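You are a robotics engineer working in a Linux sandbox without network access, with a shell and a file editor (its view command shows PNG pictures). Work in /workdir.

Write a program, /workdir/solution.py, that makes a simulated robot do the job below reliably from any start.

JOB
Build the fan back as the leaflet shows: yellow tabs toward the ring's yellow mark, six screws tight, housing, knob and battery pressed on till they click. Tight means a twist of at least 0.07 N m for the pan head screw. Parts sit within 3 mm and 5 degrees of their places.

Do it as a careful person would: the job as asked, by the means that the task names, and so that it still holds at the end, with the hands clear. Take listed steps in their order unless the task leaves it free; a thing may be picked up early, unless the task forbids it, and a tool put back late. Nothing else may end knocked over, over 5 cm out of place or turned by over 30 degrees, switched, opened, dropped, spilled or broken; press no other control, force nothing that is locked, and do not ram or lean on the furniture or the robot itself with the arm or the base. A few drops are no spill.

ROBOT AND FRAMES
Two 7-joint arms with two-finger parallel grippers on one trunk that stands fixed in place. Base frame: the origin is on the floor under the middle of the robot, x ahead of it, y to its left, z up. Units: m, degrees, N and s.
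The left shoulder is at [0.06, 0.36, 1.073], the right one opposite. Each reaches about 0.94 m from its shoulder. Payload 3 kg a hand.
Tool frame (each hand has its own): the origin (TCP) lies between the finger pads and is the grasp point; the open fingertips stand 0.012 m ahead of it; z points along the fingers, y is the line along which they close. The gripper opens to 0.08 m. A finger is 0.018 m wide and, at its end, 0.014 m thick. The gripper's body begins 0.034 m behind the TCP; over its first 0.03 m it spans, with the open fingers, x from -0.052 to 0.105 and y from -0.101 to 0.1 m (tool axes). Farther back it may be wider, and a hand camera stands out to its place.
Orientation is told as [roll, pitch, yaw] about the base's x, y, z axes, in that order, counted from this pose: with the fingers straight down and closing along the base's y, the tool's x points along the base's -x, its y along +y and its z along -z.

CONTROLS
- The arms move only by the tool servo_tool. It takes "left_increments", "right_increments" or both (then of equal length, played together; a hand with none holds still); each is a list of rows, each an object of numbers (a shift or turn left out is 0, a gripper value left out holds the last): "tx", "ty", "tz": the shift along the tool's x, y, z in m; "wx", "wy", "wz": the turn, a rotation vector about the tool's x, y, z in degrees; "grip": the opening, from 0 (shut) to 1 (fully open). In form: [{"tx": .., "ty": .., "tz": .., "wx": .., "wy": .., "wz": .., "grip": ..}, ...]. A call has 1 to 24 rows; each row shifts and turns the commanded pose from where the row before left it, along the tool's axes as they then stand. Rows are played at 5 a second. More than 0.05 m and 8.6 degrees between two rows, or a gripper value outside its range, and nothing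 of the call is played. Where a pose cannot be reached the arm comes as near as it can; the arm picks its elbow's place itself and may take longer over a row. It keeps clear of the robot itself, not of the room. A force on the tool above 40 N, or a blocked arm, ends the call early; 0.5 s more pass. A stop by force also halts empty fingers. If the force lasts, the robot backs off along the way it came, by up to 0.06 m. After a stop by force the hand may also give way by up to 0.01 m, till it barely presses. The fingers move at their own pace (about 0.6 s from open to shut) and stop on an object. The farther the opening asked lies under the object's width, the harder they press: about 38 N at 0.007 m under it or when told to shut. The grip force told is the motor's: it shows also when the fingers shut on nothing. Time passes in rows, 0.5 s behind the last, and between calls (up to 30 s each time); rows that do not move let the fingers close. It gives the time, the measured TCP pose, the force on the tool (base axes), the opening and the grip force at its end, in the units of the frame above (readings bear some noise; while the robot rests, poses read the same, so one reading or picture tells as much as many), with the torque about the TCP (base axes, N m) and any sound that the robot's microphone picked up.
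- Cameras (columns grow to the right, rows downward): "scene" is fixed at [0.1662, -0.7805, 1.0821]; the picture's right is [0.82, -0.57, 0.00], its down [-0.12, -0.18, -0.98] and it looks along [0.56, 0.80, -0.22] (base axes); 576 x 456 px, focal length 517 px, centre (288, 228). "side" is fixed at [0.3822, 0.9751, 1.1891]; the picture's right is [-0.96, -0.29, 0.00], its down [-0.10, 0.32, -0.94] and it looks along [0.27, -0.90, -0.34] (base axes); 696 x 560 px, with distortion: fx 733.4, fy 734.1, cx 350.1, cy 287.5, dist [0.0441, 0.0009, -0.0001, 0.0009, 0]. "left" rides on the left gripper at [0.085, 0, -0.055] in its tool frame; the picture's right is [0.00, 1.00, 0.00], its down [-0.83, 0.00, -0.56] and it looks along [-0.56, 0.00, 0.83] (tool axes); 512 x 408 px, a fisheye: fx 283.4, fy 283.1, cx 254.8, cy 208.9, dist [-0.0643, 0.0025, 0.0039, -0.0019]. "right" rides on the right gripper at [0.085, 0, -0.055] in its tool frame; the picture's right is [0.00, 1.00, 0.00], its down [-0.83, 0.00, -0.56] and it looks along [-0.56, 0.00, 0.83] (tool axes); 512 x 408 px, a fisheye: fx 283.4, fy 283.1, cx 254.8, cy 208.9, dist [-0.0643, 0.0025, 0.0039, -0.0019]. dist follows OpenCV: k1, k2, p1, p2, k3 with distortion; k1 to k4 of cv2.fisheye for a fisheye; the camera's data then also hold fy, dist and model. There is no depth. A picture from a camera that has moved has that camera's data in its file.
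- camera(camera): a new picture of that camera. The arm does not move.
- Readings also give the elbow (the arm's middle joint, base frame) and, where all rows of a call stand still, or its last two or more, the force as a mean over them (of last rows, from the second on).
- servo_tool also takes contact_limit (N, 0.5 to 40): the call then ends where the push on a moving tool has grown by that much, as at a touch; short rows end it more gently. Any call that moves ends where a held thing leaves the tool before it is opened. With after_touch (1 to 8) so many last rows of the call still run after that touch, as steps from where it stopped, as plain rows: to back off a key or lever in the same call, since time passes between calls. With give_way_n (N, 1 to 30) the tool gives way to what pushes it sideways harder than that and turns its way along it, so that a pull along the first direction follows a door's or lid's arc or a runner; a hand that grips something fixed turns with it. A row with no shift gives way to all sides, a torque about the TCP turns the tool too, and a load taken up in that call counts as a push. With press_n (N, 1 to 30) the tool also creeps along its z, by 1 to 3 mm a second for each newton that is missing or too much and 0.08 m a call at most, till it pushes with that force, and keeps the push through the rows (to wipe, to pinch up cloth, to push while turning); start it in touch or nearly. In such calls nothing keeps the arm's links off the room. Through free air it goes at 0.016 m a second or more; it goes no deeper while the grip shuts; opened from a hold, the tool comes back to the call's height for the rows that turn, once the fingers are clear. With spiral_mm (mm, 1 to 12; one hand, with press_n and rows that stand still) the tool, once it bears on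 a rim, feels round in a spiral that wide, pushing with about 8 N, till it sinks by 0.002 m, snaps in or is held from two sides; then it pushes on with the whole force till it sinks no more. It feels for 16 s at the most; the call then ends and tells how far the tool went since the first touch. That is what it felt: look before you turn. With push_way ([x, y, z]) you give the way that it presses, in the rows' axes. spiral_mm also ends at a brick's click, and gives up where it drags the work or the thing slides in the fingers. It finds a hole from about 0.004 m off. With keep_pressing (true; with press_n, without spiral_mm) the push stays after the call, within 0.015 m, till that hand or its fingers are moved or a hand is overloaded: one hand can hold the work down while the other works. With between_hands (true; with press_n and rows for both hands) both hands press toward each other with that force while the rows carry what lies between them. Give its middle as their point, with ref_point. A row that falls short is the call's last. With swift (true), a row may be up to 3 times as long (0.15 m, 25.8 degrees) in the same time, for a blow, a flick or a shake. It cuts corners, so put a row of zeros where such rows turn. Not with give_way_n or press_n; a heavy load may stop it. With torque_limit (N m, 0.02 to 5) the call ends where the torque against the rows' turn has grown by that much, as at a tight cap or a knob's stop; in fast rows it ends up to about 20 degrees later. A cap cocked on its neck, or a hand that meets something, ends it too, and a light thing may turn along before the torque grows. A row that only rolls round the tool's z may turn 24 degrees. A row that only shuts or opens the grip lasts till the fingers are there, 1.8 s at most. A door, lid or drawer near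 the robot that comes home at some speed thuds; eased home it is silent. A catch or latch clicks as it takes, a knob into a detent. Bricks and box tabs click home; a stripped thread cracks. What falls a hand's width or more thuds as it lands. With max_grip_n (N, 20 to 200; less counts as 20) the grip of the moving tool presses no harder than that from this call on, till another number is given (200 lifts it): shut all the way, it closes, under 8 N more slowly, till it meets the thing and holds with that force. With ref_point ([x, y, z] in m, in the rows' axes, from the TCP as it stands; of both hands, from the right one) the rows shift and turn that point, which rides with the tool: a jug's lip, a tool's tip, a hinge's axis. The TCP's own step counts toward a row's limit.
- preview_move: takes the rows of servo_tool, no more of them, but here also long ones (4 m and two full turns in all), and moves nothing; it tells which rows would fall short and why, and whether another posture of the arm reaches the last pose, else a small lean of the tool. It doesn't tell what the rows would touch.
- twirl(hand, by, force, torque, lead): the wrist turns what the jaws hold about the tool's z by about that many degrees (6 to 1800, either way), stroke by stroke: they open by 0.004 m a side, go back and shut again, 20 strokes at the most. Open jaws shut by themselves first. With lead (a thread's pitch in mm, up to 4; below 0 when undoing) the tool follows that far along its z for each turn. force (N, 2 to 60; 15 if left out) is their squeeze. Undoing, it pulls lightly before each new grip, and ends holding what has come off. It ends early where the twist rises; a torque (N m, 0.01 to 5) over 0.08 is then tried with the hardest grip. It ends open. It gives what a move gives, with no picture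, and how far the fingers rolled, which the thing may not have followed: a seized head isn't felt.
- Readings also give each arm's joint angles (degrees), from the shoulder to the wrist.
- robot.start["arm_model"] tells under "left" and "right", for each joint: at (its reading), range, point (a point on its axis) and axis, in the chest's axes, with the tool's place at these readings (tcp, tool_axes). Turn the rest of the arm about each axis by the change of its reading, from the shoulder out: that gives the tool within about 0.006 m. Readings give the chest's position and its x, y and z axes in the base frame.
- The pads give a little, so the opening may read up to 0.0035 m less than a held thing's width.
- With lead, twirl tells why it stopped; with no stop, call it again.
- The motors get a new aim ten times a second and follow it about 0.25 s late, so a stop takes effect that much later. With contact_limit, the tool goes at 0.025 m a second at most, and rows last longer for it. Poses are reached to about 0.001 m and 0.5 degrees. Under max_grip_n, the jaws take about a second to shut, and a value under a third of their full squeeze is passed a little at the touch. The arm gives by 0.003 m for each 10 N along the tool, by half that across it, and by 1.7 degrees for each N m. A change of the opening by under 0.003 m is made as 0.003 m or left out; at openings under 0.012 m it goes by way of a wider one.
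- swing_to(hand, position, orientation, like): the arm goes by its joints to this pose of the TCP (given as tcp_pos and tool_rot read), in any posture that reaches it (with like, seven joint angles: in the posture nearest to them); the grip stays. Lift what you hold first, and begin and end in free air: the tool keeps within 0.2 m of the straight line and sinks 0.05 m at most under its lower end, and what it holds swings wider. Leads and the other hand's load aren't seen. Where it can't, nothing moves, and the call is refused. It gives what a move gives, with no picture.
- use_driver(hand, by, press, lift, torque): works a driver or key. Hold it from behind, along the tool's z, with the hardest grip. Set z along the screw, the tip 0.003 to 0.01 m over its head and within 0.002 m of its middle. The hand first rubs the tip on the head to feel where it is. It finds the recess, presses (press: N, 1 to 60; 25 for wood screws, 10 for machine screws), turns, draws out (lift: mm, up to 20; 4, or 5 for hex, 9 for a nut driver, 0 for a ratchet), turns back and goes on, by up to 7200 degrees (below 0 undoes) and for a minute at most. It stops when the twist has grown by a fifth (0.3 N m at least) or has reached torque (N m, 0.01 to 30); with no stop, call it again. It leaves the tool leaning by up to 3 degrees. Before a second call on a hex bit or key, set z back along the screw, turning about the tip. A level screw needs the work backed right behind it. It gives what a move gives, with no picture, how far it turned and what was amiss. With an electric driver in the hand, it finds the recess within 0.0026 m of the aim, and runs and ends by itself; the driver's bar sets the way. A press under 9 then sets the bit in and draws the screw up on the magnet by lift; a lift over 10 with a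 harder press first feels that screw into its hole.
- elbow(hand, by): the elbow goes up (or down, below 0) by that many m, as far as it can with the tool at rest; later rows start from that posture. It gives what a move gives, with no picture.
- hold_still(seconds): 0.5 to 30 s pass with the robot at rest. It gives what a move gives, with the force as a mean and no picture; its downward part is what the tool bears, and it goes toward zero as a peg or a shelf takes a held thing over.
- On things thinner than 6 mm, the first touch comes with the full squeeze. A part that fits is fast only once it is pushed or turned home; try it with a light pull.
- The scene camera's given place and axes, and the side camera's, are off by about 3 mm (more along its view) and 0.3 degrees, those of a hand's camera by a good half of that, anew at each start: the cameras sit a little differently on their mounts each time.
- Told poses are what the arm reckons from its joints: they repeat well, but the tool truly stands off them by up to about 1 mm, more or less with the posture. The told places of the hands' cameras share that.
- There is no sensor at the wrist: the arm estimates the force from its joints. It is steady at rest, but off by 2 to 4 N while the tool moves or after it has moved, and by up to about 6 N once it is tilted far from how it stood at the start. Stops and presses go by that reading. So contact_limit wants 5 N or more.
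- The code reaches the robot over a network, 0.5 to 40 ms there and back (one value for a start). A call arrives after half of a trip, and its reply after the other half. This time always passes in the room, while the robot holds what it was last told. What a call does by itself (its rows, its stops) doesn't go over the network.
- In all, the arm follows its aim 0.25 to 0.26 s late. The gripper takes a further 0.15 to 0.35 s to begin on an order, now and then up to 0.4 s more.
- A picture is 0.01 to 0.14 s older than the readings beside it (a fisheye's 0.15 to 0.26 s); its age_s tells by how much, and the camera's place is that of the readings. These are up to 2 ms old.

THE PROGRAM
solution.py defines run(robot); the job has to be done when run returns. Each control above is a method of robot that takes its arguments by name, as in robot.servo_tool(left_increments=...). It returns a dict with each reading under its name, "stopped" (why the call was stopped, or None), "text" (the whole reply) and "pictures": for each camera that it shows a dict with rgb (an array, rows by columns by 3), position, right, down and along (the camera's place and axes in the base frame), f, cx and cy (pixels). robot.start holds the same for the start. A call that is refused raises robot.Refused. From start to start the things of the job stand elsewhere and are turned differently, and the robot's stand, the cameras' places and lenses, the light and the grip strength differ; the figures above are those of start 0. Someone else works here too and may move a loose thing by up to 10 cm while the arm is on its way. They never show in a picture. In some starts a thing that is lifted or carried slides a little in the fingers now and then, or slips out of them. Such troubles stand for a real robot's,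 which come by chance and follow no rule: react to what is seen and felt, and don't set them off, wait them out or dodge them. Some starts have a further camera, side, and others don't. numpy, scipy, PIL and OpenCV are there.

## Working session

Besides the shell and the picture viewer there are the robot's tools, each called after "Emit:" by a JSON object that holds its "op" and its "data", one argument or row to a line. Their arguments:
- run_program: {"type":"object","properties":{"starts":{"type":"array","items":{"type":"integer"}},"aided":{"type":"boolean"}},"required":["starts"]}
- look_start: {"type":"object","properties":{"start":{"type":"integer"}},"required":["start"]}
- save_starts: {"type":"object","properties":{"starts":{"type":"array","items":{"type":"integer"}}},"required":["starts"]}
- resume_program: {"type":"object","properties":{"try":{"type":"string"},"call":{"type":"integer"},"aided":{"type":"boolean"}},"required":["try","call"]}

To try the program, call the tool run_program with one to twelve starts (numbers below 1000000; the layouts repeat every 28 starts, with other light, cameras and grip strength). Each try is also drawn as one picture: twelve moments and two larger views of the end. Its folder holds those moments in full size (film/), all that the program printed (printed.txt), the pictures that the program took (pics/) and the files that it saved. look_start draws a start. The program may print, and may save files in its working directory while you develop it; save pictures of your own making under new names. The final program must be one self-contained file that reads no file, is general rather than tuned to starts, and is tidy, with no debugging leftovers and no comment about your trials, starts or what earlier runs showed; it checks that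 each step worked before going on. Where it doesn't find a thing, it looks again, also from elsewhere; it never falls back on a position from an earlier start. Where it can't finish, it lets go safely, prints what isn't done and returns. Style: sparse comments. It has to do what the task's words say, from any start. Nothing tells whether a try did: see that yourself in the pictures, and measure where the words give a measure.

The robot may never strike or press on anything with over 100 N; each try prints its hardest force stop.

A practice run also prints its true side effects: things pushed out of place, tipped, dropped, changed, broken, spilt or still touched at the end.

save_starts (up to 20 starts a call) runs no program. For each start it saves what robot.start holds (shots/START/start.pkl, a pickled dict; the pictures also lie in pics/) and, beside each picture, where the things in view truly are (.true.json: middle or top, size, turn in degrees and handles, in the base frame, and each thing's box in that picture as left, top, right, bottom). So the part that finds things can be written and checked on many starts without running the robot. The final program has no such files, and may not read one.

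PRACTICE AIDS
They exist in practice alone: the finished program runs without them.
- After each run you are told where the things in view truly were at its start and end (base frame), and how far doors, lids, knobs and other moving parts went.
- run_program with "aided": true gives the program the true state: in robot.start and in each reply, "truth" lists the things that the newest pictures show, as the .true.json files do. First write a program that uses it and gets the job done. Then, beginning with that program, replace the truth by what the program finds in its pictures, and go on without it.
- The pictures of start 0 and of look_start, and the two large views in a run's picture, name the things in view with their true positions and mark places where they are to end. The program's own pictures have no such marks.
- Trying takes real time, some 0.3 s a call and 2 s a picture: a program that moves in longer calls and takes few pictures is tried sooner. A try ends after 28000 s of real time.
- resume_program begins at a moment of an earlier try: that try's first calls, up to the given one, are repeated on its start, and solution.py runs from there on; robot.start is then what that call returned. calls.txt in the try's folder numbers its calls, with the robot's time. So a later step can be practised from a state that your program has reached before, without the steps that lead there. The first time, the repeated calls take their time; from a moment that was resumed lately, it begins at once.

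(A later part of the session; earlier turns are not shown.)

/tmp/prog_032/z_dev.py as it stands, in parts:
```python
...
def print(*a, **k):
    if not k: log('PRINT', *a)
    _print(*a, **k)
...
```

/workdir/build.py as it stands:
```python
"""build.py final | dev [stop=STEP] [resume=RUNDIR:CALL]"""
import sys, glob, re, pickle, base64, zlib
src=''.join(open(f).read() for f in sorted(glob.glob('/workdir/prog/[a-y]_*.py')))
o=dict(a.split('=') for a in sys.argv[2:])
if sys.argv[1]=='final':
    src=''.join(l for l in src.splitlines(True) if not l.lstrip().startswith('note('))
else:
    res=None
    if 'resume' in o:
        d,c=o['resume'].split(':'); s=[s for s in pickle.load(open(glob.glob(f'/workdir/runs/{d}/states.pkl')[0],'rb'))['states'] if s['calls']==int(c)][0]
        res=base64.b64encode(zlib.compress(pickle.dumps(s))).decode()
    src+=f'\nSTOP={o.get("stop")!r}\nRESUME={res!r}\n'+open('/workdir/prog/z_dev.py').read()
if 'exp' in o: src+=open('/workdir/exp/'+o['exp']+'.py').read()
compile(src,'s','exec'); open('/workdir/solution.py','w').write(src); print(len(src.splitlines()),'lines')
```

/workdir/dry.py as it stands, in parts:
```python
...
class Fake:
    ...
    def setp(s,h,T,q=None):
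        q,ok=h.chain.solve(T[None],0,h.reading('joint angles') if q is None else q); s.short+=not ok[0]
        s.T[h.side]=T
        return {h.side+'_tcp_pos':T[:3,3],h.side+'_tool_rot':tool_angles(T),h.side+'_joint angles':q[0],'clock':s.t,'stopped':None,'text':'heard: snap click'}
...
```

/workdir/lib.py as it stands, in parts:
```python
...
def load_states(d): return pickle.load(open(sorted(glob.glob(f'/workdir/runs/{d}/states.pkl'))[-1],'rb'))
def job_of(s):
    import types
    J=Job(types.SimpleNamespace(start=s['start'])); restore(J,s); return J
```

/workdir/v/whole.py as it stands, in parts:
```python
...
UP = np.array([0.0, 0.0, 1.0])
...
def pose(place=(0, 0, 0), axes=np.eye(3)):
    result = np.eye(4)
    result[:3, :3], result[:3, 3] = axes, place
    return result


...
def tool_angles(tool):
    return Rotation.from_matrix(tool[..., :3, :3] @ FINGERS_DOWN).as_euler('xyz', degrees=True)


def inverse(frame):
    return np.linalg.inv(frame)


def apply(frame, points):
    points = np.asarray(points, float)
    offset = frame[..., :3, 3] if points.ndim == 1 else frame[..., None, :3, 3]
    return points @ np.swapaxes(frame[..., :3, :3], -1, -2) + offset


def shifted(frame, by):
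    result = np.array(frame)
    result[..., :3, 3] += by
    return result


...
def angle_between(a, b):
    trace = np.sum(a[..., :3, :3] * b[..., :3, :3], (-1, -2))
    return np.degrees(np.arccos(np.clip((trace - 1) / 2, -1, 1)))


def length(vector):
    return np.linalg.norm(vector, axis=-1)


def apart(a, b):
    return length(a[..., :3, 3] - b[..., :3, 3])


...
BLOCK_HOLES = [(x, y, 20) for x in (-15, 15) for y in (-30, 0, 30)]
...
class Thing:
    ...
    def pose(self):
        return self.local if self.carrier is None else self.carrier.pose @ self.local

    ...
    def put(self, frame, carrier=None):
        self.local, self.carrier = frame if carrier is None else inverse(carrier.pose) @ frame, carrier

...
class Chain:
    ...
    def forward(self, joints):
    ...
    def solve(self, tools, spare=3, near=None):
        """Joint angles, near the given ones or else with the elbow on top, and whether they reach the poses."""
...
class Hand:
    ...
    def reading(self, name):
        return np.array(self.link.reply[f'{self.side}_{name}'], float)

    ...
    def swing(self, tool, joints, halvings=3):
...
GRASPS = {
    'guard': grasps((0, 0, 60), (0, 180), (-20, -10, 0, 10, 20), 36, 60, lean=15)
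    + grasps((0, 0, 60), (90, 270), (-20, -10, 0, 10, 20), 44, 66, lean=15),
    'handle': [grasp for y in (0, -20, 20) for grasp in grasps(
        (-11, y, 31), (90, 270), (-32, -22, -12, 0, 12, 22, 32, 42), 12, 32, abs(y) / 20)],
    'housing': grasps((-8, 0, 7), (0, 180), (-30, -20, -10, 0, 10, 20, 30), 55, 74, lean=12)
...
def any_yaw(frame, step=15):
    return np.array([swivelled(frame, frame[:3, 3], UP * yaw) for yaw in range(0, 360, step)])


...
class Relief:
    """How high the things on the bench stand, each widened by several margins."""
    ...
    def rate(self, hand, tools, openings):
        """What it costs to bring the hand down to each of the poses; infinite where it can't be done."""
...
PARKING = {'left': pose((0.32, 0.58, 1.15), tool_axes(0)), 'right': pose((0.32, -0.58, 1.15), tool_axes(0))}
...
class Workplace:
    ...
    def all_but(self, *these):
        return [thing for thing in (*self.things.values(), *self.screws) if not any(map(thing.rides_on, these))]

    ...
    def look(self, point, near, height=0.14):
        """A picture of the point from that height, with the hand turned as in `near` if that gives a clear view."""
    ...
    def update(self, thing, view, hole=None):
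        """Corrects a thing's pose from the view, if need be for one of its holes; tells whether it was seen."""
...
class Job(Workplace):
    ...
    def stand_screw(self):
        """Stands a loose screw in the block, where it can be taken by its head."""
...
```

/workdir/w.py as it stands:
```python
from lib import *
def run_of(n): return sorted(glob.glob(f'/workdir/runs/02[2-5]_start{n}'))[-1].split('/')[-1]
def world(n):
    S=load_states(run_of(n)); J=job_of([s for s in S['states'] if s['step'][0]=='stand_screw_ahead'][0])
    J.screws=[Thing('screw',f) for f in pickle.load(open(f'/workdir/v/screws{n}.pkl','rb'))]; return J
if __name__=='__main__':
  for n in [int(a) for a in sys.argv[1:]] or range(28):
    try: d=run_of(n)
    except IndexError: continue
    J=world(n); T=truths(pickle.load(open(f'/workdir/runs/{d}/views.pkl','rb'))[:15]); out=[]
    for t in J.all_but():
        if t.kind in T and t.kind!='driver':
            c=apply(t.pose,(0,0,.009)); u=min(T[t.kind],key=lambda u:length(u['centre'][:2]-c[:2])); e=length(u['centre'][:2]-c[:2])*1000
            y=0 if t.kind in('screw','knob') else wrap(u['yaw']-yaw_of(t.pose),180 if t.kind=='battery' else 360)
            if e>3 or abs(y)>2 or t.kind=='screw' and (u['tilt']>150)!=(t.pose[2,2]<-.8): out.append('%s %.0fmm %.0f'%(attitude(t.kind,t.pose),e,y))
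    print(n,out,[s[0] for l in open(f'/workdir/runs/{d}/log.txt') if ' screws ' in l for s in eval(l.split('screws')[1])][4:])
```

Emit:
{"op": "run_program", "data": {
  "starts": [3,4,6,9,12,16,19,21],
  "aided": true
}}

```text
start 3: the program ran to its end; ended at 1080 s after 728 calls; force stops 0; side effects: none; picture: runs/033_start3/film.png
truly, at the start (base frame, m): domed wire guard middle [0.728, 0.336, 0.787], turned 124.0 degrees; short carry handle middle [0.914, -0.194, 0.773], turned -102.0 degrees; pan head screw middle [0.568, -0.013, 0.754], turned -5.0 degrees; pan head screw middle [0.618, -0.322, 0.754], turned -131.0 degrees; pan head screw middle [0.62, -0.4, 0.754], turned -151.0 degrees; pan head screw middle [0.77, -0.46, 0.753], turned 110.0 degrees; pan head screw middle [0.709, -0.332, 0.754], turned 62.0 degrees; pan head screw middle [0.557, -0.242, 0.754], turned 12.0 degrees; control housing middle [0.775, -0.345, 0.766], turned -80.0 degrees; ribbed speed knob middle [0.628, -0.181, 0.758], turned -46.0 degrees; small battery middle [0.633, -0.25, 0.772], turned -87.0 degrees; rim ring middle [0.755, 0.0, 0.778], turned -90.0 degrees; electric cross screwdriver middle [0.879, -0.333, 0.909], turned -90.0 degrees; way bar (green end pushed in: it drives in; red: o middle [0.874, -0.333, 0.858], slid to 0.005 (shut -0.005, open 0.005)
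truly, at the end (base frame, m): domed wire guard middle [0.753, 0.0, 0.822], turned 90.0 degrees; short carry handle middle [0.914, -0.194, 0.773], turned -102.0 degrees; pan head screw middle [0.662, -0.092, 0.788], turned -8.0 degrees; pan head screw middle [0.662, 0.092, 0.788], turned 170.0 degrees; pan head screw middle [0.846, -0.092, 0.788], turned 138.0 degrees; pan head screw middle [0.74, -0.205, 0.771], turned -124.0 degrees; pan head screw middle [0.846, 0.092, 0.788], turned 107.0 degrees; pan head screw middle [0.71, -0.205, 0.771], turned 151.0 degrees; control housing middle [0.775, -0.345, 0.766], turned -80.0 degrees; ribbed speed knob middle [0.628, -0.181, 0.758], turned -46.0 degrees; small battery middle [0.633, -0.25, 0.772], turned -87.0 degrees
truly, parts that move: way bar (green end pushed in: it drives in; red: o slides from -5 (shut) to 5 (open) mm: 5 at the start, 5 to 5 on the way, 5 at the end; electric cross screwdriver shaft turns from 0 (shut) to 360 (open) degrees: -0 at the start, -10279 to -0 on the way, -10277.3 at the end
mount: the hand met something on its way down
Stopped, since the bit sticks in a screw. Not done: handle, housing, knob, battery, 3 of the screws.

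start 4: the program ran to its end; ended at 1320 s after 785 calls; force stops 0; side effects: fb guard is still touched; picture: runs/033_start4/film.png
truly, at the start (base frame, m): domed wire guard middle [0.804, 0.403, 0.787], turned -17.0 degrees; short carry handle middle [0.899, -0.116, 0.773], turned 41.0 degrees; pan head screw middle [0.642, -0.149, 0.753], turned -179.0 degrees; pan head screw middle [0.692, -0.151, 0.754], turned -155.0 degrees; pan head screw middle [0.789, -0.385, 0.753], turned 131.0 degrees; pan head screw middle [0.71, -0.292, 0.753], turned 81.0 degrees; pan head screw middle [0.656, -0.068, 0.753], turned 173.0 degrees; pan head screw middle [0.829, -0.411, 0.754], turned -89.0 degrees; control housing middle [0.812, -0.284, 0.766], turned -85.0 degrees; ribbed speed knob middle [0.635, -0.288, 0.758], turned -5.0 degrees; small battery middle [0.699, -0.224, 0.772], turned -21.0 degrees; rim ring middle [0.805, 0.1, 0.778], turned -90.0 degrees; electric cross screwdriver middle [0.929, -0.233, 0.909], turned -90.0 degrees; cross screwdriver middle [0.93, -0.316, 0.851], turned -90.0 degrees; way bar (green end pushed in: it drives in; red: o middle [0.924, -0.233, 0.858], slid to 0.005 (shut -0.005, open 0.005)
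truly, at the end (base frame, m): domed wire guard middle [0.322, 0.579, 1.113], turned -90.0 degrees; short carry handle middle [0.899, -0.116, 0.773], turned 41.0 degrees; pan head screw middle [0.76, -0.105, 0.771], turned -144.0 degrees; pan head screw middle [0.79, -0.105, 0.771], turned -173.0 degrees; pan head screw middle [0.79, -0.165, 0.771], turned 175.0 degrees; pan head screw middle [0.79, -0.135, 0.771], turned -16.0 degrees; pan head screw middle [0.233, 0.671, 1.071], turned 154.0 degrees; pan head screw middle [0.234, 0.487, 1.072], turned -163.0 degrees; control housing middle [0.812, -0.284, 0.766], turned -85.0 degrees; ribbed speed knob middle [0.635, -0.288, 0.758], turned -5.0 degrees; small battery middle [0.699, -0.224, 0.772], turned -21.0 degrees; rim ring middle [0.326, 0.579, 1.069], turned -90.0 degrees
truly, parts that move: way bar (green end pushed in: it drives in; red: o slides from -5 (shut) to 5 (open) mm: 5 at the start, 5 to 5 on the way, 5 at the end; electric cross screwdriver shaft turns from 0 (shut) to 360 (open) degrees: -0 at the start, -5025.5 to -0 on the way, -5025.5 at the end
stand_screw_ahead: stopped (right hand): the held thing left the tool; the commanded pose is now the measured one
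mount: the guard does not sit down
present: the guard does not sit down
present: the guard does not sit down
present: the guard does not sit down
present: the guard does not sit down
present: the guard does not sit down
present: the guard does not sit down
present: the guard does not sit down
present: the guard does not sit down
Stopped, since present keeps failing. Not done: handle, housing, knob, battery, 4 of the screws.

start 6: the program ran to its end; ended at 2124 s after 1330 calls; force stops 1, the hardest at 40 N; side effects: none; picture: runs/033_start6/film.png
truly, at the start (base frame, m): domed wire guard middle [0.712, 0.454, 0.787], turned 65.0 degrees; short carry handle middle [0.788, -0.102, 0.773], turned -100.0 degrees; pan head screw middle [0.708, -0.372, 0.754], turned 128.0 degrees; pan head screw middle [0.577, -0.132, 0.754], turned -41.0 degrees; pan head screw middle [0.586, -0.247, 0.754], turned -123.0 degrees; pan head screw middle [0.757, -0.158, 0.754], turned 57.0 degrees; pan head screw middle [0.526, -0.021, 0.754], turned -65.0 degrees; pan head screw middle [0.66, -0.267, 0.754], turned -55.0 degrees; control housing middle [0.73, -0.268, 0.766], turned -90.0 degrees; ribbed speed knob middle [0.783, -0.248, 0.758], turned 83.0 degrees; small battery middle [0.589, -0.333, 0.772], turned -110.0 degrees; rim ring middle [0.705, 0.1, 0.778], turned -90.0 degrees; electric cross screwdriver middle [0.829, -0.233, 0.909], turned -90.0 degrees; cross screwdriver middle [0.83, -0.316, 0.851], turned -90.0 degrees; way bar (green end pushed in: it drives in; red: o middle [0.824, -0.233, 0.858], slid to 0.005 (shut -0.005, open 0.005); electric cross screwdriver shaft middle [0.83, -0.233, 0.805], turned to -0.0 degrees (shut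 0.0, open 360.0)
truly, at the end (base frame, m): domed wire guard middle [0.705, 0.099, 0.822], turned -90.0 degrees; short carry handle middle [0.706, 0.18, 0.878], turned -90.0 degrees; pan head screw middle [0.751, 0.169, 0.853], turned 114.0 degrees; pan head screw middle [0.798, 0.007, 0.788], turned 42.0 degrees; pan head screw middle [0.659, 0.169, 0.853], turned 6.0 degrees; pan head screw middle [0.798, 0.191, 0.788], turned -165.0 degrees; pan head screw middle [0.614, 0.191, 0.788], turned 44.0 degrees; pan head screw middle [0.614, 0.007, 0.788], turned 54.0 degrees; control housing middle [0.705, 0.086, 0.86], turned -90.0 degrees; ribbed speed knob middle [0.705, 0.123, 0.876], turned 164.0 degrees; small battery middle [0.705, 0.065, 0.889], turned -90.0 degrees
truly, parts that move: way bar (green end pushed in: it drives in; red: o slides from -5 (shut) to 5 (open) mm: 5 at the start, 5 to 5 on the way, 5 at the end; electric cross screwdriver shaft turns from 0 (shut) to 360 (open) degrees: -0 at the start, -15214 to -0 on the way, -15214 at the end
stand_screw_ahead: stopped in row 2 (right hand): the held thing left the tool; the commanded pose is now the measured one
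stand_screw_ahead: stopped (right hand): the held thing left the tool; the commanded pose is now the measured one
seat_screw: stopped in row 5 (left hand): the force on the tool passed its limit at 40 N (the readings are from after the stop); the commanded pose is now the measured one
seat_screw: stopped in row 2 (right hand): the held thing left the tool; the commanded pose is now the measured one
seat_screw: the grasp on the screw failed
mount: stopped in row 6 (right hand): the held thing left the tool; the commanded pose is now the measured one

start 9: the program ran to its end; ended at 829 s after 467 calls; force stops 12, the hardest at 75 N; side effects: ring jig is still touched; picture: runs/033_start9/film.png
truly, at the start (base frame, m): domed wire guard middle [0.701, 0.322, 0.787], turned -114.0 degrees; short carry handle middle [0.901, -0.204, 0.773], turned -93.0 degrees; pan head screw middle [0.874, -0.155, 0.754], turned -16.0 degrees; pan head screw middle [0.804, -0.231, 0.754], turned 95.0 degrees; pan head screw middle [0.598, -0.163, 0.753], turned -111.0 degrees; pan head screw middle [0.888, -0.107, 0.754], turned -173.0 degrees; pan head screw middle [0.565, -0.201, 0.754], turned 66.0 degrees; control housing middle [0.693, -0.424, 0.766], turned 99.0 degrees; ribbed speed knob middle [0.549, -0.274, 0.758], turned 90.0 degrees; small battery middle [0.583, -0.434, 0.772], turned -109.0 degrees; rim ring middle [0.705, 0.0, 0.778], turned -90.0 degrees; electric cross screwdriver middle [0.829, -0.333, 0.909], turned -90.0 degrees; way bar (green end pushed in: it drives in; red: o middle [0.824, -0.333, 0.858], slid to 0.005 (shut -0.005, open 0.005); cross screwdriver middle [0.83, -0.416, 0.851], turned -90.0 degrees; electric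 cross screwdriver shaft middle [0.83, -0.333, 0.805], turned to -0.0 degrees (shut 0.0, open 360.0)
truly, at the end (base frame, m): domed wire guard middle [0.701, 0.322, 0.787], turned -114.0 degrees; short carry handle middle [0.901, -0.204, 0.773], turned -93.0 degrees; pan head screw middle [0.874, -0.155, 0.754], turned -16.0 degrees; pan head screw middle [0.804, -0.231, 0.754], turned 95.0 degrees; pan head screw middle [0.66, -0.265, 0.771], turned 144.0 degrees; pan head screw middle [0.888, -0.107, 0.754], turned -173.0 degrees; pan head screw middle [0.69, -0.235, 0.771], turned -65.0 degrees; pan head screw middle [0.66, -0.235, 0.771], turned 175.0 degrees; control housing middle [0.693, -0.424, 0.766], turned 99.0 degrees; ribbed speed knob middle [0.549, -0.274, 0.758], turned 90.0 degrees; small battery middle [0.583, -0.434, 0.772], turned -109.0 degrees; rim ring middle [0.705, 0.0, 0.778], turned -90.0 degrees; electric cross screwdriver shaft middle [0.83, -0.333, 0.805], turned to -0.0 degrees (shut 0.0, open 360.0); way bar (green end pushed in: it drives in; red: o middle [0.824, -0.333, 0.858], slid to 0.005 (shut -0.005, open 0.005); electric cross screwdriver middle [0.829, -0.333, 0.909], turned -90.0 degrees; cross screwdriver middle [0.83, -0.416, 0.851], turned -90.0 degrees
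truly, parts that move: way bar (green end pushed in: it drives in; red: o slides from -5 (shut) to 5 (open) mm: 5 at the start, 5 to 5 on the way, 5 at the end; electric cross screwdriver shaft turns from 0 (shut) to 360 (open) degrees: -0 at the start, -0 to -0 on the way, -0 at the end
stand_screw_ahead: stopped (left hand): the held thing left the tool; the commanded pose is now the measured one
stand_screw_ahead: stopped (right hand): the held thing left the tool; the commanded pose is now the measured one
stand_screw_ahead: stopped (right hand): the held thing left the tool; the commanded pose is now the measured one
stand_screw_ahead: stopped in row 3 (right hand): the force on the tool passed its limit at 52 N (the readings are from after the stop); the commanded pose is now the measured one
stand_screw_ahead: stopped in row 3 (right hand): the force on the tool passed its limit at 71 N (the readings are from after the stop); the commanded pose is now the measured one
stand_screw_ahead: stopped in row 3 (right hand): the force on the tool passed its limit at 49 N (the readings are from after the stop); the commanded pose is now the measured one
stand_screw_ahead: stopped in row 3 (right hand): the force on the tool passed its limit at 72 N (the readings are from after the stop); the commanded pose is now the measured one
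stand_screw_ahead: stopped in row 3 (right hand): the force on the tool passed its limit at 50 N (the readings are from after the stop); the commanded pose is now the measured one
stand_screw_ahead: stopped in row 3 (right hand): the force on the tool passed its limit at 75 N (the readings are from after the stop); the commanded pose is now the measured one
stand_screw_ahead: stopped in row 3 (right hand): the force on the tool passed its limit at 55 N (the readings are from after the stop); the commanded pose is now the measured one
stand_screw_ahead: stopped in row 3 (right hand): the force on the tool passed its limit at 73 N (the readings are from after the stop); the commanded pose is now the measured one
Stopped, since stand_screw_ahead keeps failing. Not done: guard, handle, housing, knob, battery, 6 of the screws.

start 12: the program ran to its end; ended at 3632 s after 2758 calls; force stops 0; side effects: fb drivers power is still touched; picture: runs/033_start12/film.png
truly, at the start (base frame, m): domed wire guard middle [0.794, 0.41, 0.787], turned 3.0 degrees; short carry handle middle [0.633, -0.417, 0.773], turned 139.0 degrees; pan head screw middle [0.565, -0.161, 0.754], turned 175.0 degrees; pan head screw middle [0.896, -0.177, 0.754], turned 57.0 degrees; pan head screw middle [0.615, -0.155, 0.754], turned -38.0 degrees; pan head screw middle [0.742, -0.315, 0.754], turned 123.0 degrees; control housing middle [0.775, -0.435, 0.766], turned 98.0 degrees; ribbed speed knob middle [0.66, -0.159, 0.758], turned 125.0 degrees; small battery middle [0.617, -0.27, 0.772], turned -115.0 degrees; rim ring middle [0.755, 0.05, 0.778], turned -90.0 degrees; electric cross screwdriver middle [0.879, -0.283, 0.909], turned -90.0 degrees; way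 bar (green end pushed in: it drives in; red: o middle [0.874, -0.283, 0.858], slid to 0.005 (shut -0.005, open 0.005)
truly, at the end (base frame, m): domed wire guard middle [0.753, 0.05, 0.822], turned -90.0 degrees; short carry handle middle [0.633, -0.417, 0.773], turned 139.0 degrees; pan head screw middle [0.74, -0.155, 0.771], turned -163.0 degrees; pan head screw middle [0.74, -0.185, 0.771], turned -165.0 degrees; pan head screw middle [0.71, -0.155, 0.771], turned -83.0 degrees; control housing middle [0.775, -0.435, 0.766], turned 98.0 degrees; ribbed speed knob middle [0.66, -0.159, 0.758], turned 125.0 degrees; small battery middle [0.617, -0.27, 0.772], turned -115.0 degrees; electric cross screwdriver middle [0.298, -0.58, 1.107], turned -90.0 degrees; way bar (green end pushed in: it drives in; red: o middle [0.269, -0.58, 1.066], slid to 0.005 (shut -0.005, open 0.005); electric cross screwdriver shaft middle [0.247, -0.58, 1.017], turned to -9587.9 degrees (shut 0.0, open 360.0)
truly, parts that move: way bar (green end pushed in: it drives in; red: o slides from -5 (shut) to 5 (open) mm: 5 at the start, 5 to 5 on the way, 5 at the end; electric cross screwdriver shaft turns from 0 (shut) to 360 (open) degrees: -0 at the start, -9587.9 to -0 on the way, -9587.9 at the end
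return_driver: the driver does not go into its stand
return_driver: the driver does not go into its stand
return_driver: the driver does not go into its stand
return_driver: the driver does not go into its stand
return_driver: the driver does not go into its stand
return_driver: the driver does not go into its stand
return_driver: the driver does not go into its stand
return_driver: the driver does not go into its stand
Stopped, since return_driver keeps failing. Not done: handle, housing, knob, battery, 4 of the screws.

start 16: the program ran to its end; ended at 830 s after 528 calls; force stops 0; side effects: none; picture: runs/033_start16/film.png
truly, at the start (base frame, m): domed wire guard middle [0.742, 0.452, 0.787], turned -91.0 degrees; short carry handle middle [0.928, -0.113, 0.773], turned 83.0 degrees; pan head screw middle [0.539, -0.278, 0.754], turned 52.0 degrees; pan head screw middle [0.527, -0.181, 0.754], turned -68.0 degrees; pan head screw middle [0.52, -0.32, 0.753], turned -143.0 degrees; pan head screw middle [0.701, -0.211, 0.754], turned 36.0 degrees; pan head screw middle [0.739, -0.121, 0.754], turned 30.0 degrees; pan head screw middle [0.618, -0.242, 0.753], turned -139.0 degrees; control housing middle [0.67, -0.37, 0.766], turned -7.0 degrees; ribbed speed knob middle [0.771, -0.069, 0.758], turned -85.0 degrees; small battery middle [0.578, -0.102, 0.772], turned -137.0 degrees; rim ring middle [0.705, 0.1, 0.778], turned -90.0 degrees; electric cross screwdriver middle [0.829, -0.233, 0.909], turned -90.0 degrees; cross screwdriver middle [0.83, -0.316, 0.851], turned -90.0 degrees; way bar (green end pushed in: it drives in; red: o middle [0.824, -0.233, 0.858], slid to 0.005 (shut -0.005, open 0.005); electric cross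 screwdriver shaft middle [0.83, -0.233, 0.805], turned to -0.0 degrees (shut 0.0, open 360.0)
truly, at the end (base frame, m): domed wire guard middle [0.706, 0.1, 0.822], turned -90.0 degrees; short carry handle middle [0.928, -0.113, 0.773], turned 83.0 degrees; pan head screw middle [0.613, 0.008, 0.788], turned 165.0 degrees; pan head screw middle [0.66, -0.135, 0.771], turned 18.0 degrees; pan head screw middle [0.69, -0.135, 0.771], turned -144.0 degrees; pan head screw middle [0.613, 0.192, 0.788], turned -150.0 degrees; pan head screw middle [0.66, -0.165, 0.771], turned -125.0 degrees; pan head screw middle [0.69, -0.165, 0.771], turned -142.0 degrees; control housing middle [0.67, -0.37, 0.766], turned -7.0 degrees; ribbed speed knob middle [0.771, -0.069, 0.758], turned -85.0 degrees; small battery middle [0.578, -0.102, 0.772], turned -137.0 degrees
truly, parts that move: way bar (green end pushed in: it drives in; red: o slides from -5 (shut) to 5 (open) mm: 5 at the start, 5 to 5 on the way, 5 at the end; electric cross screwdriver shaft turns from 0 (shut) to 360 (open) degrees: -0 at the start, -5102.5 to -0 on the way, -5102.5 at the end
Stopped, since the bit sticks in a screw. Not done: handle, housing, knob, battery, 5 of the screws.

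start 19: the program ran to its end; ended at 2061 s after 1190 calls; force stops 4, the hardest at 102 N; side effects: none; picture: runs/033_start19/film.png
truly, at the start (base frame, m): domed wire guard middle [0.694, 0.422, 0.787], turned -127.0 degrees; short carry handle middle [0.791, -0.124, 0.773], turned -90.0 degrees; pan head screw middle [0.771, -0.072, 0.754], turned -125.0 degrees; pan head screw middle [0.585, -0.272, 0.754], turned -163.0 degrees; pan head screw middle [0.617, -0.177, 0.754], turned -84.0 degrees; pan head screw middle [0.766, -0.177, 0.754], turned -73.0 degrees; pan head screw middle [0.869, -0.08, 0.754], turned 125.0 degrees; control housing middle [0.719, -0.263, 0.766], turned -84.0 degrees; ribbed speed knob middle [0.529, -0.226, 0.758], turned -112.0 degrees; small battery middle [0.598, -0.342, 0.772], turned -92.0 degrees; electric cross screwdriver middle [0.829, -0.233, 0.909], turned -90.0 degrees; cross screwdriver middle [0.83, -0.316, 0.851], turned -90.0 degrees; rim ring middle [0.705, 0.1, 0.778], turned -90.0 degrees; way bar (green end pushed in: it drives in; red: o middle [0.824, -0.233, 0.858], slid to 0.005 (shut -0.005, open 0.005); electric cross screwdriver shaft middle [0.83, -0.233, 0.805], turned to -0.0 degrees (shut 0.0, open 360.0)
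truly, at the end (base frame, m): domed wire guard middle [0.703, 0.099, 0.822], turned 90.0 degrees; short carry handle middle [0.561, -0.136, 0.773], turned 180.0 degrees; pan head screw middle [0.69, -0.165, 0.771], turned -144.0 degrees; pan head screw middle [0.611, 0.191, 0.788], turned -54.0 degrees; pan head screw middle [0.795, 0.191, 0.788], turned -55.0 degrees; pan head screw middle [0.66, -0.165, 0.771], turned -173.0 degrees; control housing middle [0.719, -0.263, 0.766], turned -84.0 degrees; ribbed speed knob middle [0.529, -0.226, 0.758], turned -112.0 degrees; small battery middle [0.598, -0.342, 0.772], turned -92.0 degrees
truly, parts that move: way bar (green end pushed in: it drives in; red: o slides from -5 (shut) to 5 (open) mm: 5 at the start, 5 to 5 on the way, 5 at the end; electric cross screwdriver shaft turns from 0 (shut) to 360 (open) degrees: -0 at the start, -10189.6 to -0 on the way, -10189.6 at the end
stand_screw_ahead: the grasp on the screw failed
stand_screw_ahead: stopped (right hand): the force on the tool passed its limit at 65 N (the readings are from after the stop); the commanded pose is now the measured one
stand_screw_ahead: stopped (right hand): the force on the tool passed its limit at 68 N (the readings are from after the stop); the commanded pose is now the measured one
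stand_screw_ahead: stopped (right hand): the force on the tool passed its limit at 97 N (the readings are from after the stop); the commanded pose is now the measured one
stand_screw_ahead: stopped (right hand): the force on the tool passed its limit at 102 N (the readings are from after the stop); the commanded pose is now the measured one
tighten: the grasp on the driver failed
tighten: the grasp on the driver failed
Stopped, since a screw hole is out of reach. Not done: handle, housing, knob, battery, 2 of the screws.

start 21: the program ran to its end; ended at 2730 s after 1850 calls; force stops 0; side effects: none; picture: runs/033_start21/film.png
truly, at the start (base frame, m): domed wire guard middle [0.644, 0.405, 0.787], turned 2.0 degrees; short carry handle middle [0.685, -0.124, 0.773], turned -84.0 degrees; pan head screw middle [0.485, -0.121, 0.754], turned -177.0 degrees; pan head screw middle [0.436, -0.244, 0.754], turned 49.0 degrees; pan head screw middle [0.662, -0.172, 0.754], turned -20.0 degrees; pan head screw middle [0.507, -0.16, 0.754], turned -160.0 degrees; pan head screw middle [0.455, -0.063, 0.759], turned -144.0 degrees; pan head screw middle [0.769, -0.142, 0.754], turned -138.0 degrees; control housing middle [0.626, -0.308, 0.766], turned -104.0 degrees; ribbed speed knob middle [0.506, -0.203, 0.758], turned -30.0 degrees; small battery middle [0.502, -0.327, 0.772], turned 70.0 degrees; electric cross screwdriver middle [0.729, -0.233, 0.909], turned -90.0 degrees; cross screwdriver middle [0.73, -0.316, 0.851], turned -90.0 degrees; way bar (green end pushed in: it drives in; red: o middle [0.724, -0.233, 0.858], slid to 0.005 (shut -0.005, open 0.005); electric cross screwdriver shaft middle [0.73, -0.233, 0.805], turned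 to -0.0 degrees (shut 0.0, open 360.0); rim ring middle [0.605, 0.1, 0.778], turned -90.0 degrees
truly, at the end (base frame, m): domed wire guard middle [0.604, 0.1, 0.822], turned -90.0 degrees; short carry handle middle [0.604, 0.181, 0.878], turned -90.0 degrees; pan head screw middle [0.511, 0.008, 0.788], turned 15.0 degrees; pan head screw middle [0.587, 0.162, 0.846], turned -79.0 degrees; pan head screw middle [0.695, 0.008, 0.788], turned -77.0 degrees; pan head screw middle [0.512, 0.192, 0.788], turned 55.0 degrees; pan head screw middle [0.65, 0.17, 0.857], turned -29.0 degrees; control housing middle [0.626, -0.308, 0.766], turned -104.0 degrees; ribbed speed knob middle [0.506, -0.203, 0.758], turned -30.0 degrees; small battery middle [0.502, -0.327, 0.772], turned 70.0 degrees
truly, parts that move: way bar (green end pushed in: it drives in; red: o slides from -5 (shut) to 5 (open) mm: 5 at the start, 5 to 5 on the way, 5 at the end; electric cross screwdriver shaft turns from 0 (shut) to 360 (open) degrees: -0 at the start, -10184.1 to -0 on the way, -10184.1 at the end
stand_screw_ahead: the grasp on the screw failed
seat_screw: the screw does not reach the mat
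tighten: the bit did not find the recess
tighten: the bit did not find the recess
tighten: the bit did not find the recess
tighten: the bit did not find the recess
tighten: the bit did not find the recess
tighten: the bit did not find the recess
tighten: the bit did not find the recess
tighten: the bit did not find the recess
Stopped, since tighten keeps failing. Not done: housing, knob, battery, 2 of the screws.
```

```bash
cd /workdir
cut -c1-36 /tmp/dry1.txt | awk '{printf "%s:%s ", $1, $(NF-3)}'; echo; grep GIVEUP /tmp/dry1.txt | sed -E 's/^([0-9]+).*(.{230})$/\1 \2/'; echo == 19; ./lg 033_start19 | grep -B4 -A1 "passed its" | grep -v PRINT | head -24 | cut -c1-130; echo == 9; ./lg 033_start9 | grep -B6 -A1 "passed its" | grep -v PRINT | head -11 | cut -c1-130; echo == 6;  ./lg 033_start6 | grep -B4 -A4 "passed its" | grep -v PRINT | head -10 | cut -c1-130
```

```text
0:65s 1:67s 3:238s 2:296s 4:56s 5:173s 6:332s 7:173s 8:434s 10:88s 9:539s 11:65s 13:84s 12:123s 14:112s 15:115s 17:116s 16:155s 18:73s 19:264s 20:295s 22:85s 21:186s 23:106s 24:113s 25:73s 26:59s 27:81s 
4 [0.81 0.1 ] cpu 56s sim 593s short 0: lyR0.1 lyR2.4 ~lyR1.4 lyR0.1 ~lyR0.6 lyR0.1 ~lyR2.6 lyR0.5 ~lyR1.8 lyR0.5 guL0.0 stR1.7 stL3.4 v v stR1.6 drR0.0 guL0.6 v stR3.0 drR0.0 GIVEUP a screw hole is out of reach
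7 [0.81 0.1 ] cpu 173s sim 645s short 0: ~lyR2.3 lyR0.5 ~lyR2.1 lyL0.9 v ~lyR3.9 v lyR0.0 ~lyR2.0 lyR0.5 ~lyR5.3 lyR1.4 ~lyR4.5 lyR1.8 guL0.0 stR1.7 stL4.4 v stR1.7 drR0.0 guL0.6 v stR3.0 drR0.0 GIVEUP a screw hole is out of reach
10 [0.81 0.1 ] cpu 88s sim 622s short 0: lyR0.2 ~lyR2.2 lyR0.1 ~lyR2.0 lyR0.2 ~lyR3.5 lyR0.8 ~lyR2.6 lyR0.5 ~lyR2.5 lyR0.8 guL0.0 stR1.7 stL4.4 v v stR1.6 drR0.1 guL0.6 v stR2.9 drR0.1 GIVEUP a screw hole is out of reach
20 [ 0.65 -0.05] cpu 295s sim 544s short 0: lyR0.0 lyL1.3 v ~lyR2.2 v lyR0.0 ~lyR3.8 lyR0.2 ~lyR3.0 lyR1.1 v guL0.0 stR1.6 v stR1.1 stL3.3 v stR2.4 v drR0.1 haR1.6 stR0.7 [seat_screw: no grasp suits the screw] [ 0.167 -0.245] GIVEUP 
21 0.1 ] cpu 186s sim 587s short 1: ~lyR0.8 lyR0.0 ~lyR0.9 lyR0.0 ~lyR3.2 lyR0.3 ~lyR0.7 lyR0.0 ~inR2.6 lyL0.7 v ~haL0.8 ~lyR12.7 v lyR2.6 guL0.0 stL1.1 stL1.1 stL1.8 stL2.3 drR0.6 [tighten: there is no way for the right arm] GIVEUP 
== 19
424 plan lying screw [751.5 -438.9 751.8] right .8 direct [0 45 -90]
430 see screw v47 .97 [7.1 -1.6 0] -23.8 err [.1 .6 -.5] tilt 80 [.97 .79 .74]
430 plan lying screw [758.5 -440.5 751.8] right .8 direct [0 45 -114]
437 gripped w 7.7 z -.1 err [-.1 .8 .6] tilt 81
440 ! stopped (right hand): the force on the tool passed its limit at 65 N 
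440 swung off [-21 23 -8 -40 -42 55 139] 209.6
449 brought [-.3 .1 4.1] F [0 -1 1] w 7.7 err [-.7 -.6 -.7] tilt 56 [0 20 30]
--
499 sunk [-.3 -.2 .5] F [-1 -2 0] w 7.7 err [-1.1 -3.1 0] tilt 80 
501 plan lying screw [721.5 -408.9 751.8] right .8 direct [0 45 -90]
507 see screw v57 .96 [-3.1 -4 0] 9.7 err [.1 .6 -.5] tilt 80 [.96 .79 .7]
517 gripped w 7.7 z .1 err [-.4 -.1 .4] tilt 81
520 ! stopped (right hand): the force on the tool passed its limit at 68 N 
520 swung off [-26 26 -5 -50 -41 71 130] 208.7
526 brought [-.4 -.1 3.9] F [-1 0 1] w 7.7 err [-.5 -.5 .5] tilt 57 [0 20 30]
--
576 sunk [.5 0 2] F [0 -1 -2] w 7.7 err [-1 -1.3 -.5] tilt 78 
578 plan lying screw [721.5 -408.9 751.8] right .8 direct [0 45 -90]
584 see screw v67 .97 [-2 -2.4 0] 7 err [.4 .1 -.5] tilt 80 [.97 .8 .71]
592 gripped w 7.7 z -.1 err [0 .8 .6] tilt 81
595 ! stopped (right hand): the force on the tool passed its limit at 97 N 
595 swung off [-26 25 -4 -48 -41 69 132] 204.5
601 brought [-.1 -.2 3.8] F [-1 -1 -1] w 7.7 err [-.9 -.5 .6] tilt 56 [0 20 30]
--
== 9
441 see screw v59 .94 [0 0 0] -160.6 err [1.3 -1.1 0] [.82 .84 .79 .94]
441 STEP stand_screw_ahead ()
441 plan inverted screw [569.9 -133.8 780] right 3.7 detour [-1 5 34]
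441 route via 1
447 see screw v60 .86 [.1 -.1 0] 0 err [90 -101.2 0] [.81 .77 .86]
455 gripped w 9.9 z -.2 err [80.3 -108.6 -.2] 
456 ! stopped in row 3 (right hand): the force on the tool passed its limit at 52 N 
457 ! stopped in row 3 (right hand): the force on the tool passed its limit at 71 N 
458 ! stopped in row 3 (right hand): the force on the tool passed its limit at 49 N 
459 ! stopped in row 3 (right hand): the force on the tool passed its limit at 72 N 
460 ! stopped in row 3 (right hand): the force on the tool passed its limit at 50 N 
== 6
467 gripped w 7.7 z .3 err [.4 1.1 .7] tilt 6
472 see guard v62 .85 [2 .5 0] 0 err [-1.1 .6 0] yaw -.1 
476 brought [-.2 -.3 9.7] F [0 1 1] w 7.7 err [.1 1.1 .8] tilt 5 [0 -15 -45]
477 sunk [-.2 -.8 4.8] F [0 1 3] w 7.8 err [.1 .6 .7] tilt 5 
478 ! stopped in row 5 (left hand): the force on the tool passed its limit at 40 N 
483 brought [0 -.4 3.7] F [0 1 0] w 7.8 err [.3 2 .4] tilt 35 [0 20 60]
484 sunk [-.3 -.2 1.1] F [0 1 0] w 7.8 err [.6 1.8 0] tilt 36 
513 STEP seat_screw ((-.0919 -.0919 .0065) None)
513 plan standing screw [689.6 -136.6 762] right 1.8 direct [0 15 90]
```

```bash
cd /workdir && export OMP_NUM_THREADS=1 OPENBLAS_NUM_THREADS=1 && sed -n '590,597p' runs/033_start19/calls.txt | tr '\n' ';'; ./lg 033_start19 640 700 | grep -B1 -A2 "limit at 102" | cut -c1-100 | head -3; cat > t18.py <<'EOF'
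from dry import *
S=load_states('033_start19'); e=[e for e in S['events'] if e['calls']==584][0]; J=job_of(e); h=J.hand; s=J.all_but()[e['index']]; s.put(e['frame'])
g=GRASPS['lying screw'][0]; T=s.pose@g.before; q=h.chain.solve(shifted(T,UP*.02)[None],0,h.reading('joint angles'))[0][0]
T=shifted(T,UP*.02); J.link.reply.update({'right_joint angles':q,'right_tcp_pos':T[:3,3],'right_tool_rot':tool_angles(T),'right_width':.008}); h.aim=T; s.local=inverse(g.after); s.carrier=h; h.grasp=g
class Stop(Exception): pass
def nt(*a):
    if a[0]=='route':
        for t,j in a[1]: print(t[:3,3].round(3),tool_angles(t).round(),j.round())
        qs=a[1][1][1]+[-26,25,-4,-48,-41,69,132]; print('start off',(a[1][0][1]-a[1][1][1]).round()); t=h.chain.forward(qs[None])[0][0]; print('at stop',t[:3,3].round(3),tool_angles(t).round())
        for t in h.chain.forward(np.linspace(a[1][0][1],a[1][1][1],8))[0]: print('  ',t[:3,3].round(3),tool_angles(t).round())
        raise Stop
lib.note=nt; J.fetch=lambda *a:s
try: J.stand_screw()
except Stop: pass
EOF
python t18.py
```

```text
590 1150.2 s servo_tool;591 1150.9 s servo_tool;592 1152.0 s servo_tool;593 1153.1 s servo_tool;594 1155.0 s servo_tool;595 1156.6 s swing_to;596 1157.7 s servo_tool;597 1159.2 s servo_tool;669 gripped w 7.7 z -.3 err [-.5 .7 .8] tilt 81
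672 ! stopped (right hand): the force on the tool passed its limit at 102 N 
672 swung off [-23 22 -6 -43 -42 63 131] 201.7
[ 0.722 -0.429  0.905] [  0.  45. -83.] [-17.  43.  -0.  83.  41.  80.  49.]
[ 0.652 -0.172  0.914] [  0. -34.  40.] [ 23.  20.  -1. 124.  72.  11. -86.]
start off [-40.  23.   1. -41. -31.  69. 135.]
at stop [ 0.742 -0.353  0.908] [  0.  32. -64.]
   [ 0.722 -0.429  0.905] [  0.  45. -83.]
   [ 0.737 -0.374  0.906] [ 22.  38. -57.]
   [ 0.744 -0.323  0.907] [ 34.  25. -39.]
   [ 0.741 -0.278  0.908] [ 39.   9. -26.]
   [ 0.73  -0.24   0.909] [ 38.  -7. -14.]
   [ 0.71  -0.209  0.91 ] [ 31. -21.  -0.]
   [ 0.684 -0.186  0.912] [ 18. -31.  18.]
   [ 0.652 -0.172  0.914] [ -0. -34.  40.]
```

```bash
cd /workdir && export OMP_NUM_THREADS=1 OPENBLAS_NUM_THREADS=1 && cat >> t18.py <<'EOF'
print(h.chain.limits.round().tolist())
off=np.array([-26,25,-4,-48,-41,69,132.]); res=[]
for hole in BLOCK_HOLES:
  for seat in any_yaw(pose(np.array(hole)/1000-UP*.0035),20):
    G=J['block'].pose@seat@inverse(s.local)
    if np.isinf(Relief(J.all_but(s)).rate(h,G[None],.02)[0]): continue
    def nt(*a):
        if a[0]=='route':
            for (_,p),(_,r) in pairwise(a[1]):
                d=p-r; k=off@d/(d@d); res.append((length(off-k*d).round(),k.round(2),p.round(),r.round(),tool_angles(a[1][-1][0]).round()))
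            raise Stop
    lib.note=nt
    try: J.look(apply(J['block'].pose,seat[:3,3]),G,.13)
    except Stop: pass
for r in sorted(res,key=lambda r:r[0])[:4]: print(*r)
EOF
python t18.py | tail -5; grep -h "halving" runs/033*/log.txt | wc -l;  grep -h -A1 "left the tool" runs/033*/log.txt | grep "swung off" | sed 's/\.  */ /g'
```

```text
[[-163.0, 163.0], [-98.0, 98.0], [-163.0, 163.0], [34.0, 173.0], [-163.0, 163.0], [-32.0, 178.0], [-208.0, 118.0]]
20.0 0.99 [-17.  43.  -0.  83.  41.  80.  49.] [ 23.  20.  -1. 124.  72.  11. -86.] [  0. -34.  40.]
23.0 0.96 [-17.  39.  -0.  82.  41.  83.  52.] [ 25.  23.  -0. 121.  74.   8. -86.] [  0. -34.  40.]
27.0 1.05 [-17.  43.  -0.  83.  41.  80.  49.] [ 23.  21.  -3. 120.  62.  14. -78.] [  0. -34.  40.]
30.0 0.95 [-17.  43.  -0.  83.  41.  80.  49.] [  17.   22.   -0.  121.   66.   25. -101.] [  0. -34.  60.]
6
259 402   swung off [ 3 -0 -1 1 1 -0 7.] 25.7
211 348   swung off [ -1 2 -1 -3 -14 4 -36.] 33.9
215 393   swung off [ -4 -1 7 4 1 1 -61.] 42.1
279 507   swung off [ -5 1 6 2 -49 5 14.] 62.0
323 606   swung off [  1 1 -0 -2 1 1 -46.] 8.3
```

```bash
cd /workdir && grep -h -B3 "halving" runs/033*/log.txt | grep -E "plan|halving|gripped" | cut -c1-110 | head -12; cat > exp/swing.py <<'EOF'

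def _run(robot):
    J=Job(robot); h=J.hands['right']; J.hand=J.hands['left']; J.hand.swing(PARKING['left'],J.hand.chain.solve(PARKING['left'][None])[0][0]); J.hand=h
    def go(q,tag=''):
        q=np.array(q,float); T=h.chain.forward(q[None])[0][0]; a=h.reading('joint angles'); t=J.link.reply['clock']; p=h.pose
        try: h.swing(T,q,0)
        except Setback as e: print(tag,e); return
        print(tag,(q-a).round().astype(int).tolist(),'d %.2f ang %.0f  %.2f s'%(apart(p,T),angle_between(p,T),J.link.reply['clock']-t))
    A=np.array([-17,43,0,83,41,80,49.]); B=np.array([23,20,-1,124,72,11,-86.]); up=np.array([0,-14,0,0,0,0,0])
    go(A+up); print(J.link.reply['text'][:300]); go(B+up,'AB up'); go(A+up,'BA up')
    for t in (.25,.5,.75,1): go(A+up+(B-A)*t,'part')
    go(B+up+[0,0,0,0,0,0,135],'j7'); go(B+up,'j7'); go(B+up+[-40,0,0,0,0,0,0],'j1'); go(A+up)
    go(A); go(A+(B-A)*.25,'low part');go(A+(B-A)*.5,'low part');go(A+(B-A)*.75,'low part');go(B,'low part')
    go(B+up); go(A+up); go(A); go(B,'AB low')
EOF
python build.py dev exp=swing
```

```text
251 422  plan lying screw [900.4, -170.4, 751.8] right 9.5 detour [ -0.  45. 139.]
264 473   gripped w 17.1 z -1.5 err [5.8, -2.8, 1.7] yaw 0.0 tilt 81
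267 478   halving
388 660   gripped w 7.8 z 0.1 err [0.5, -1.1, -0.1] yaw 0.0 tilt 5
391 662   halving
775 1261  plan lying screw [446.5, -120.3, 751.8] right 0.2 direct [  0.  45. -89.]
789 1290   gripped w 7.8 z -0.3 err [0.2, 1.2, 0.8] yaw 0.0 tilt 80
792 1292   halving
87 152   gripped w 7.7 z -0.3 err [0.5, -0.7, 0.8] yaw 0.0 tilt 78
90 155   halving
211 388   gripped w 7.6 z -1.0 err [0.8, -0.1, 1.5] yaw 0.0 tilt 80
214 391   halving
1936 lines
```

Emit:
{"op": "run_program", "data": {
  "starts": [19],
  "aided": true
}}

```text
start 19: the program ran to its end; ended at 49 s after 21 calls; force stops 0; side effects: none; picture: runs/034_start19/film.png
truly, at the start (base frame, m): domed wire guard middle [0.694, 0.422, 0.787], turned -127.0 degrees; short carry handle middle [0.791, -0.124, 0.773], turned -90.0 degrees; pan head screw middle [0.771, -0.072, 0.754], turned -125.0 degrees; pan head screw middle [0.585, -0.272, 0.754], turned -163.0 degrees; pan head screw middle [0.617, -0.177, 0.754], turned -84.0 degrees; pan head screw middle [0.766, -0.177, 0.754], turned -73.0 degrees; pan head screw middle [0.869, -0.08, 0.754], turned 125.0 degrees; control housing middle [0.719, -0.263, 0.766], turned -84.0 degrees; ribbed speed knob middle [0.529, -0.226, 0.758], turned -112.0 degrees; small battery middle [0.598, -0.342, 0.772], turned -92.0 degrees; electric cross screwdriver middle [0.829, -0.233, 0.909], turned -90.0 degrees; cross screwdriver middle [0.83, -0.316, 0.851], turned -90.0 degrees; rim ring middle [0.705, 0.1, 0.778], turned -90.0 degrees; way bar (green end pushed in: it drives in; red: o middle [0.824, -0.233, 0.858], slid to 0.005 (shut -0.005, open 0.005); electric cross screwdriver shaft middle [0.83, -0.233, 0.805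], turned to -0.0 degrees (shut 0.0, open 360.0)
truly, at the end (base frame, m): domed wire guard middle [0.694, 0.422, 0.787], turned -127.0 degrees; short carry handle middle [0.791, -0.124, 0.773], turned -90.0 degrees; pan head screw middle [0.771, -0.072, 0.754], turned -125.0 degrees; pan head screw middle [0.585, -0.272, 0.754], turned -163.0 degrees; pan head screw middle [0.617, -0.177, 0.754], turned -84.0 degrees; pan head screw middle [0.766, -0.177, 0.754], turned -73.0 degrees; pan head screw middle [0.869, -0.08, 0.754], turned 125.0 degrees; control housing middle [0.719, -0.263, 0.766], turned -84.0 degrees; ribbed speed knob middle [0.529, -0.226, 0.758], turned -112.0 degrees; small battery middle [0.598, -0.342, 0.772], turned -92.0 degrees; electric cross screwdriver middle [0.829, -0.233, 0.909], turned -90.0 degrees; way bar (green end pushed in: it drives in; red: o middle [0.824, -0.233, 0.858], slid to 0.005 (shut -0.005, open 0.005); electric cross screwdriver shaft middle [0.83, -0.233, 0.805], turned to -0.0 degrees (shut 0.0, open 360.0); cross screwdriver middle [0.83, -0.316, 0.851], turned -90.0 degrees; rim ring middle [0.705, 0.1, 0.778], turned -90.0 degrees; leaflet middle [0.992, 0.043, 0.883], turned -91.0 degrees
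truly, parts that move: way bar (green end pushed in: it drives in; red: o slides from -5 (shut) to 5 (open) mm: 5 at the start, 5 to 5 on the way, 5 at the end; electric cross screwdriver shaft turns from 0 (shut) to 360 (open) degrees: -0 at the start, -0 to -0 on the way, -0 at the end
 [-18, 28, -1, -37, 41, 20, 46] d 0.17 ang 86  1.80 s
clock: 4.7
left_tcp_pos: [0.3205, 0.5795, 1.15]
left_tool_rot: [0.1, 0.0, 0.0]
left_contact_force: [-1.5, -0.3, -1.2]
left_wrist_torque: [-0.02, -0.1, 0.01]
left_width: 0.08
left_gripper_force: 0.1
left_joint angles: [-38.4, -40.1, -1.4, 143.8, -0.9, 76.2, -39.2]
left_elbow: [-0.051, 0.2739, 1.3679]
AB up [40, -23, -1, 41, 31, -69, -135] d 0.29 ang 133  3.90 s
BA up [-35, 23, -4, -41, -30, 69, 135] d 0.29 ang 133  3.90 s
part [9, -6, 1, 10, 7, -18, -34] d 0.10 ang 37  1.50 s
part [10, -6, -1, 10, 8, -17, -34] d 0.08 ang 34  1.50 s
part [12, -6, -2, 10, 8, -17, -34] d 0.07 ang 33  1.50 s
part [13, -6, -4, 10, 8, -17, -34] d 0.06 ang 33  1.50 s
j7 [3, 0, -4, 0, 0, 0, 135] d 0.00 ang 135  3.90 s
j7 [0, 0, 0, 0, 0, 0, -135] d 0.00 ang 135  3.80 s
j1 [-35, 0, -6, 0, 0, 1, 0] d 0.44 ang 40  2.00 s
 [-2, 23, 3, -41, -32, 69, 136] d 0.18 ang 109  3.90 s
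 [-2, 14, 2, 0, -1, 0, 0] d 0.16 ang 14  1.10 s
low part [10, -6, -1, 10, 8, -17, -34] d 0.10 ang 36  1.70 s
low part [11, -6, -1, 10, 8, -17, -34] d 0.08 ang 35  1.50 s
low part [10, -6, 0, 10, 8, -17, -34] d 0.06 ang 34  1.50 s
low part [10, -6, -1, 10, 8, -17, -33] d 0.06 ang 34  1.50 s
 [2, -14, -2, 0, 1, 1, -1] d 0.16 ang 14  1.10 s
 [-37, 23, -2, -41, -30, 70, 134] d 0.29 ang 133  3.90 s
 [0, 14, 1, 0, 0, 0, 0] d 0.16 ang 14  1.10 s
AB low [40, -23, -1, 41, 31, -69, -135] d 0.27 ang 137  3.80 s
```

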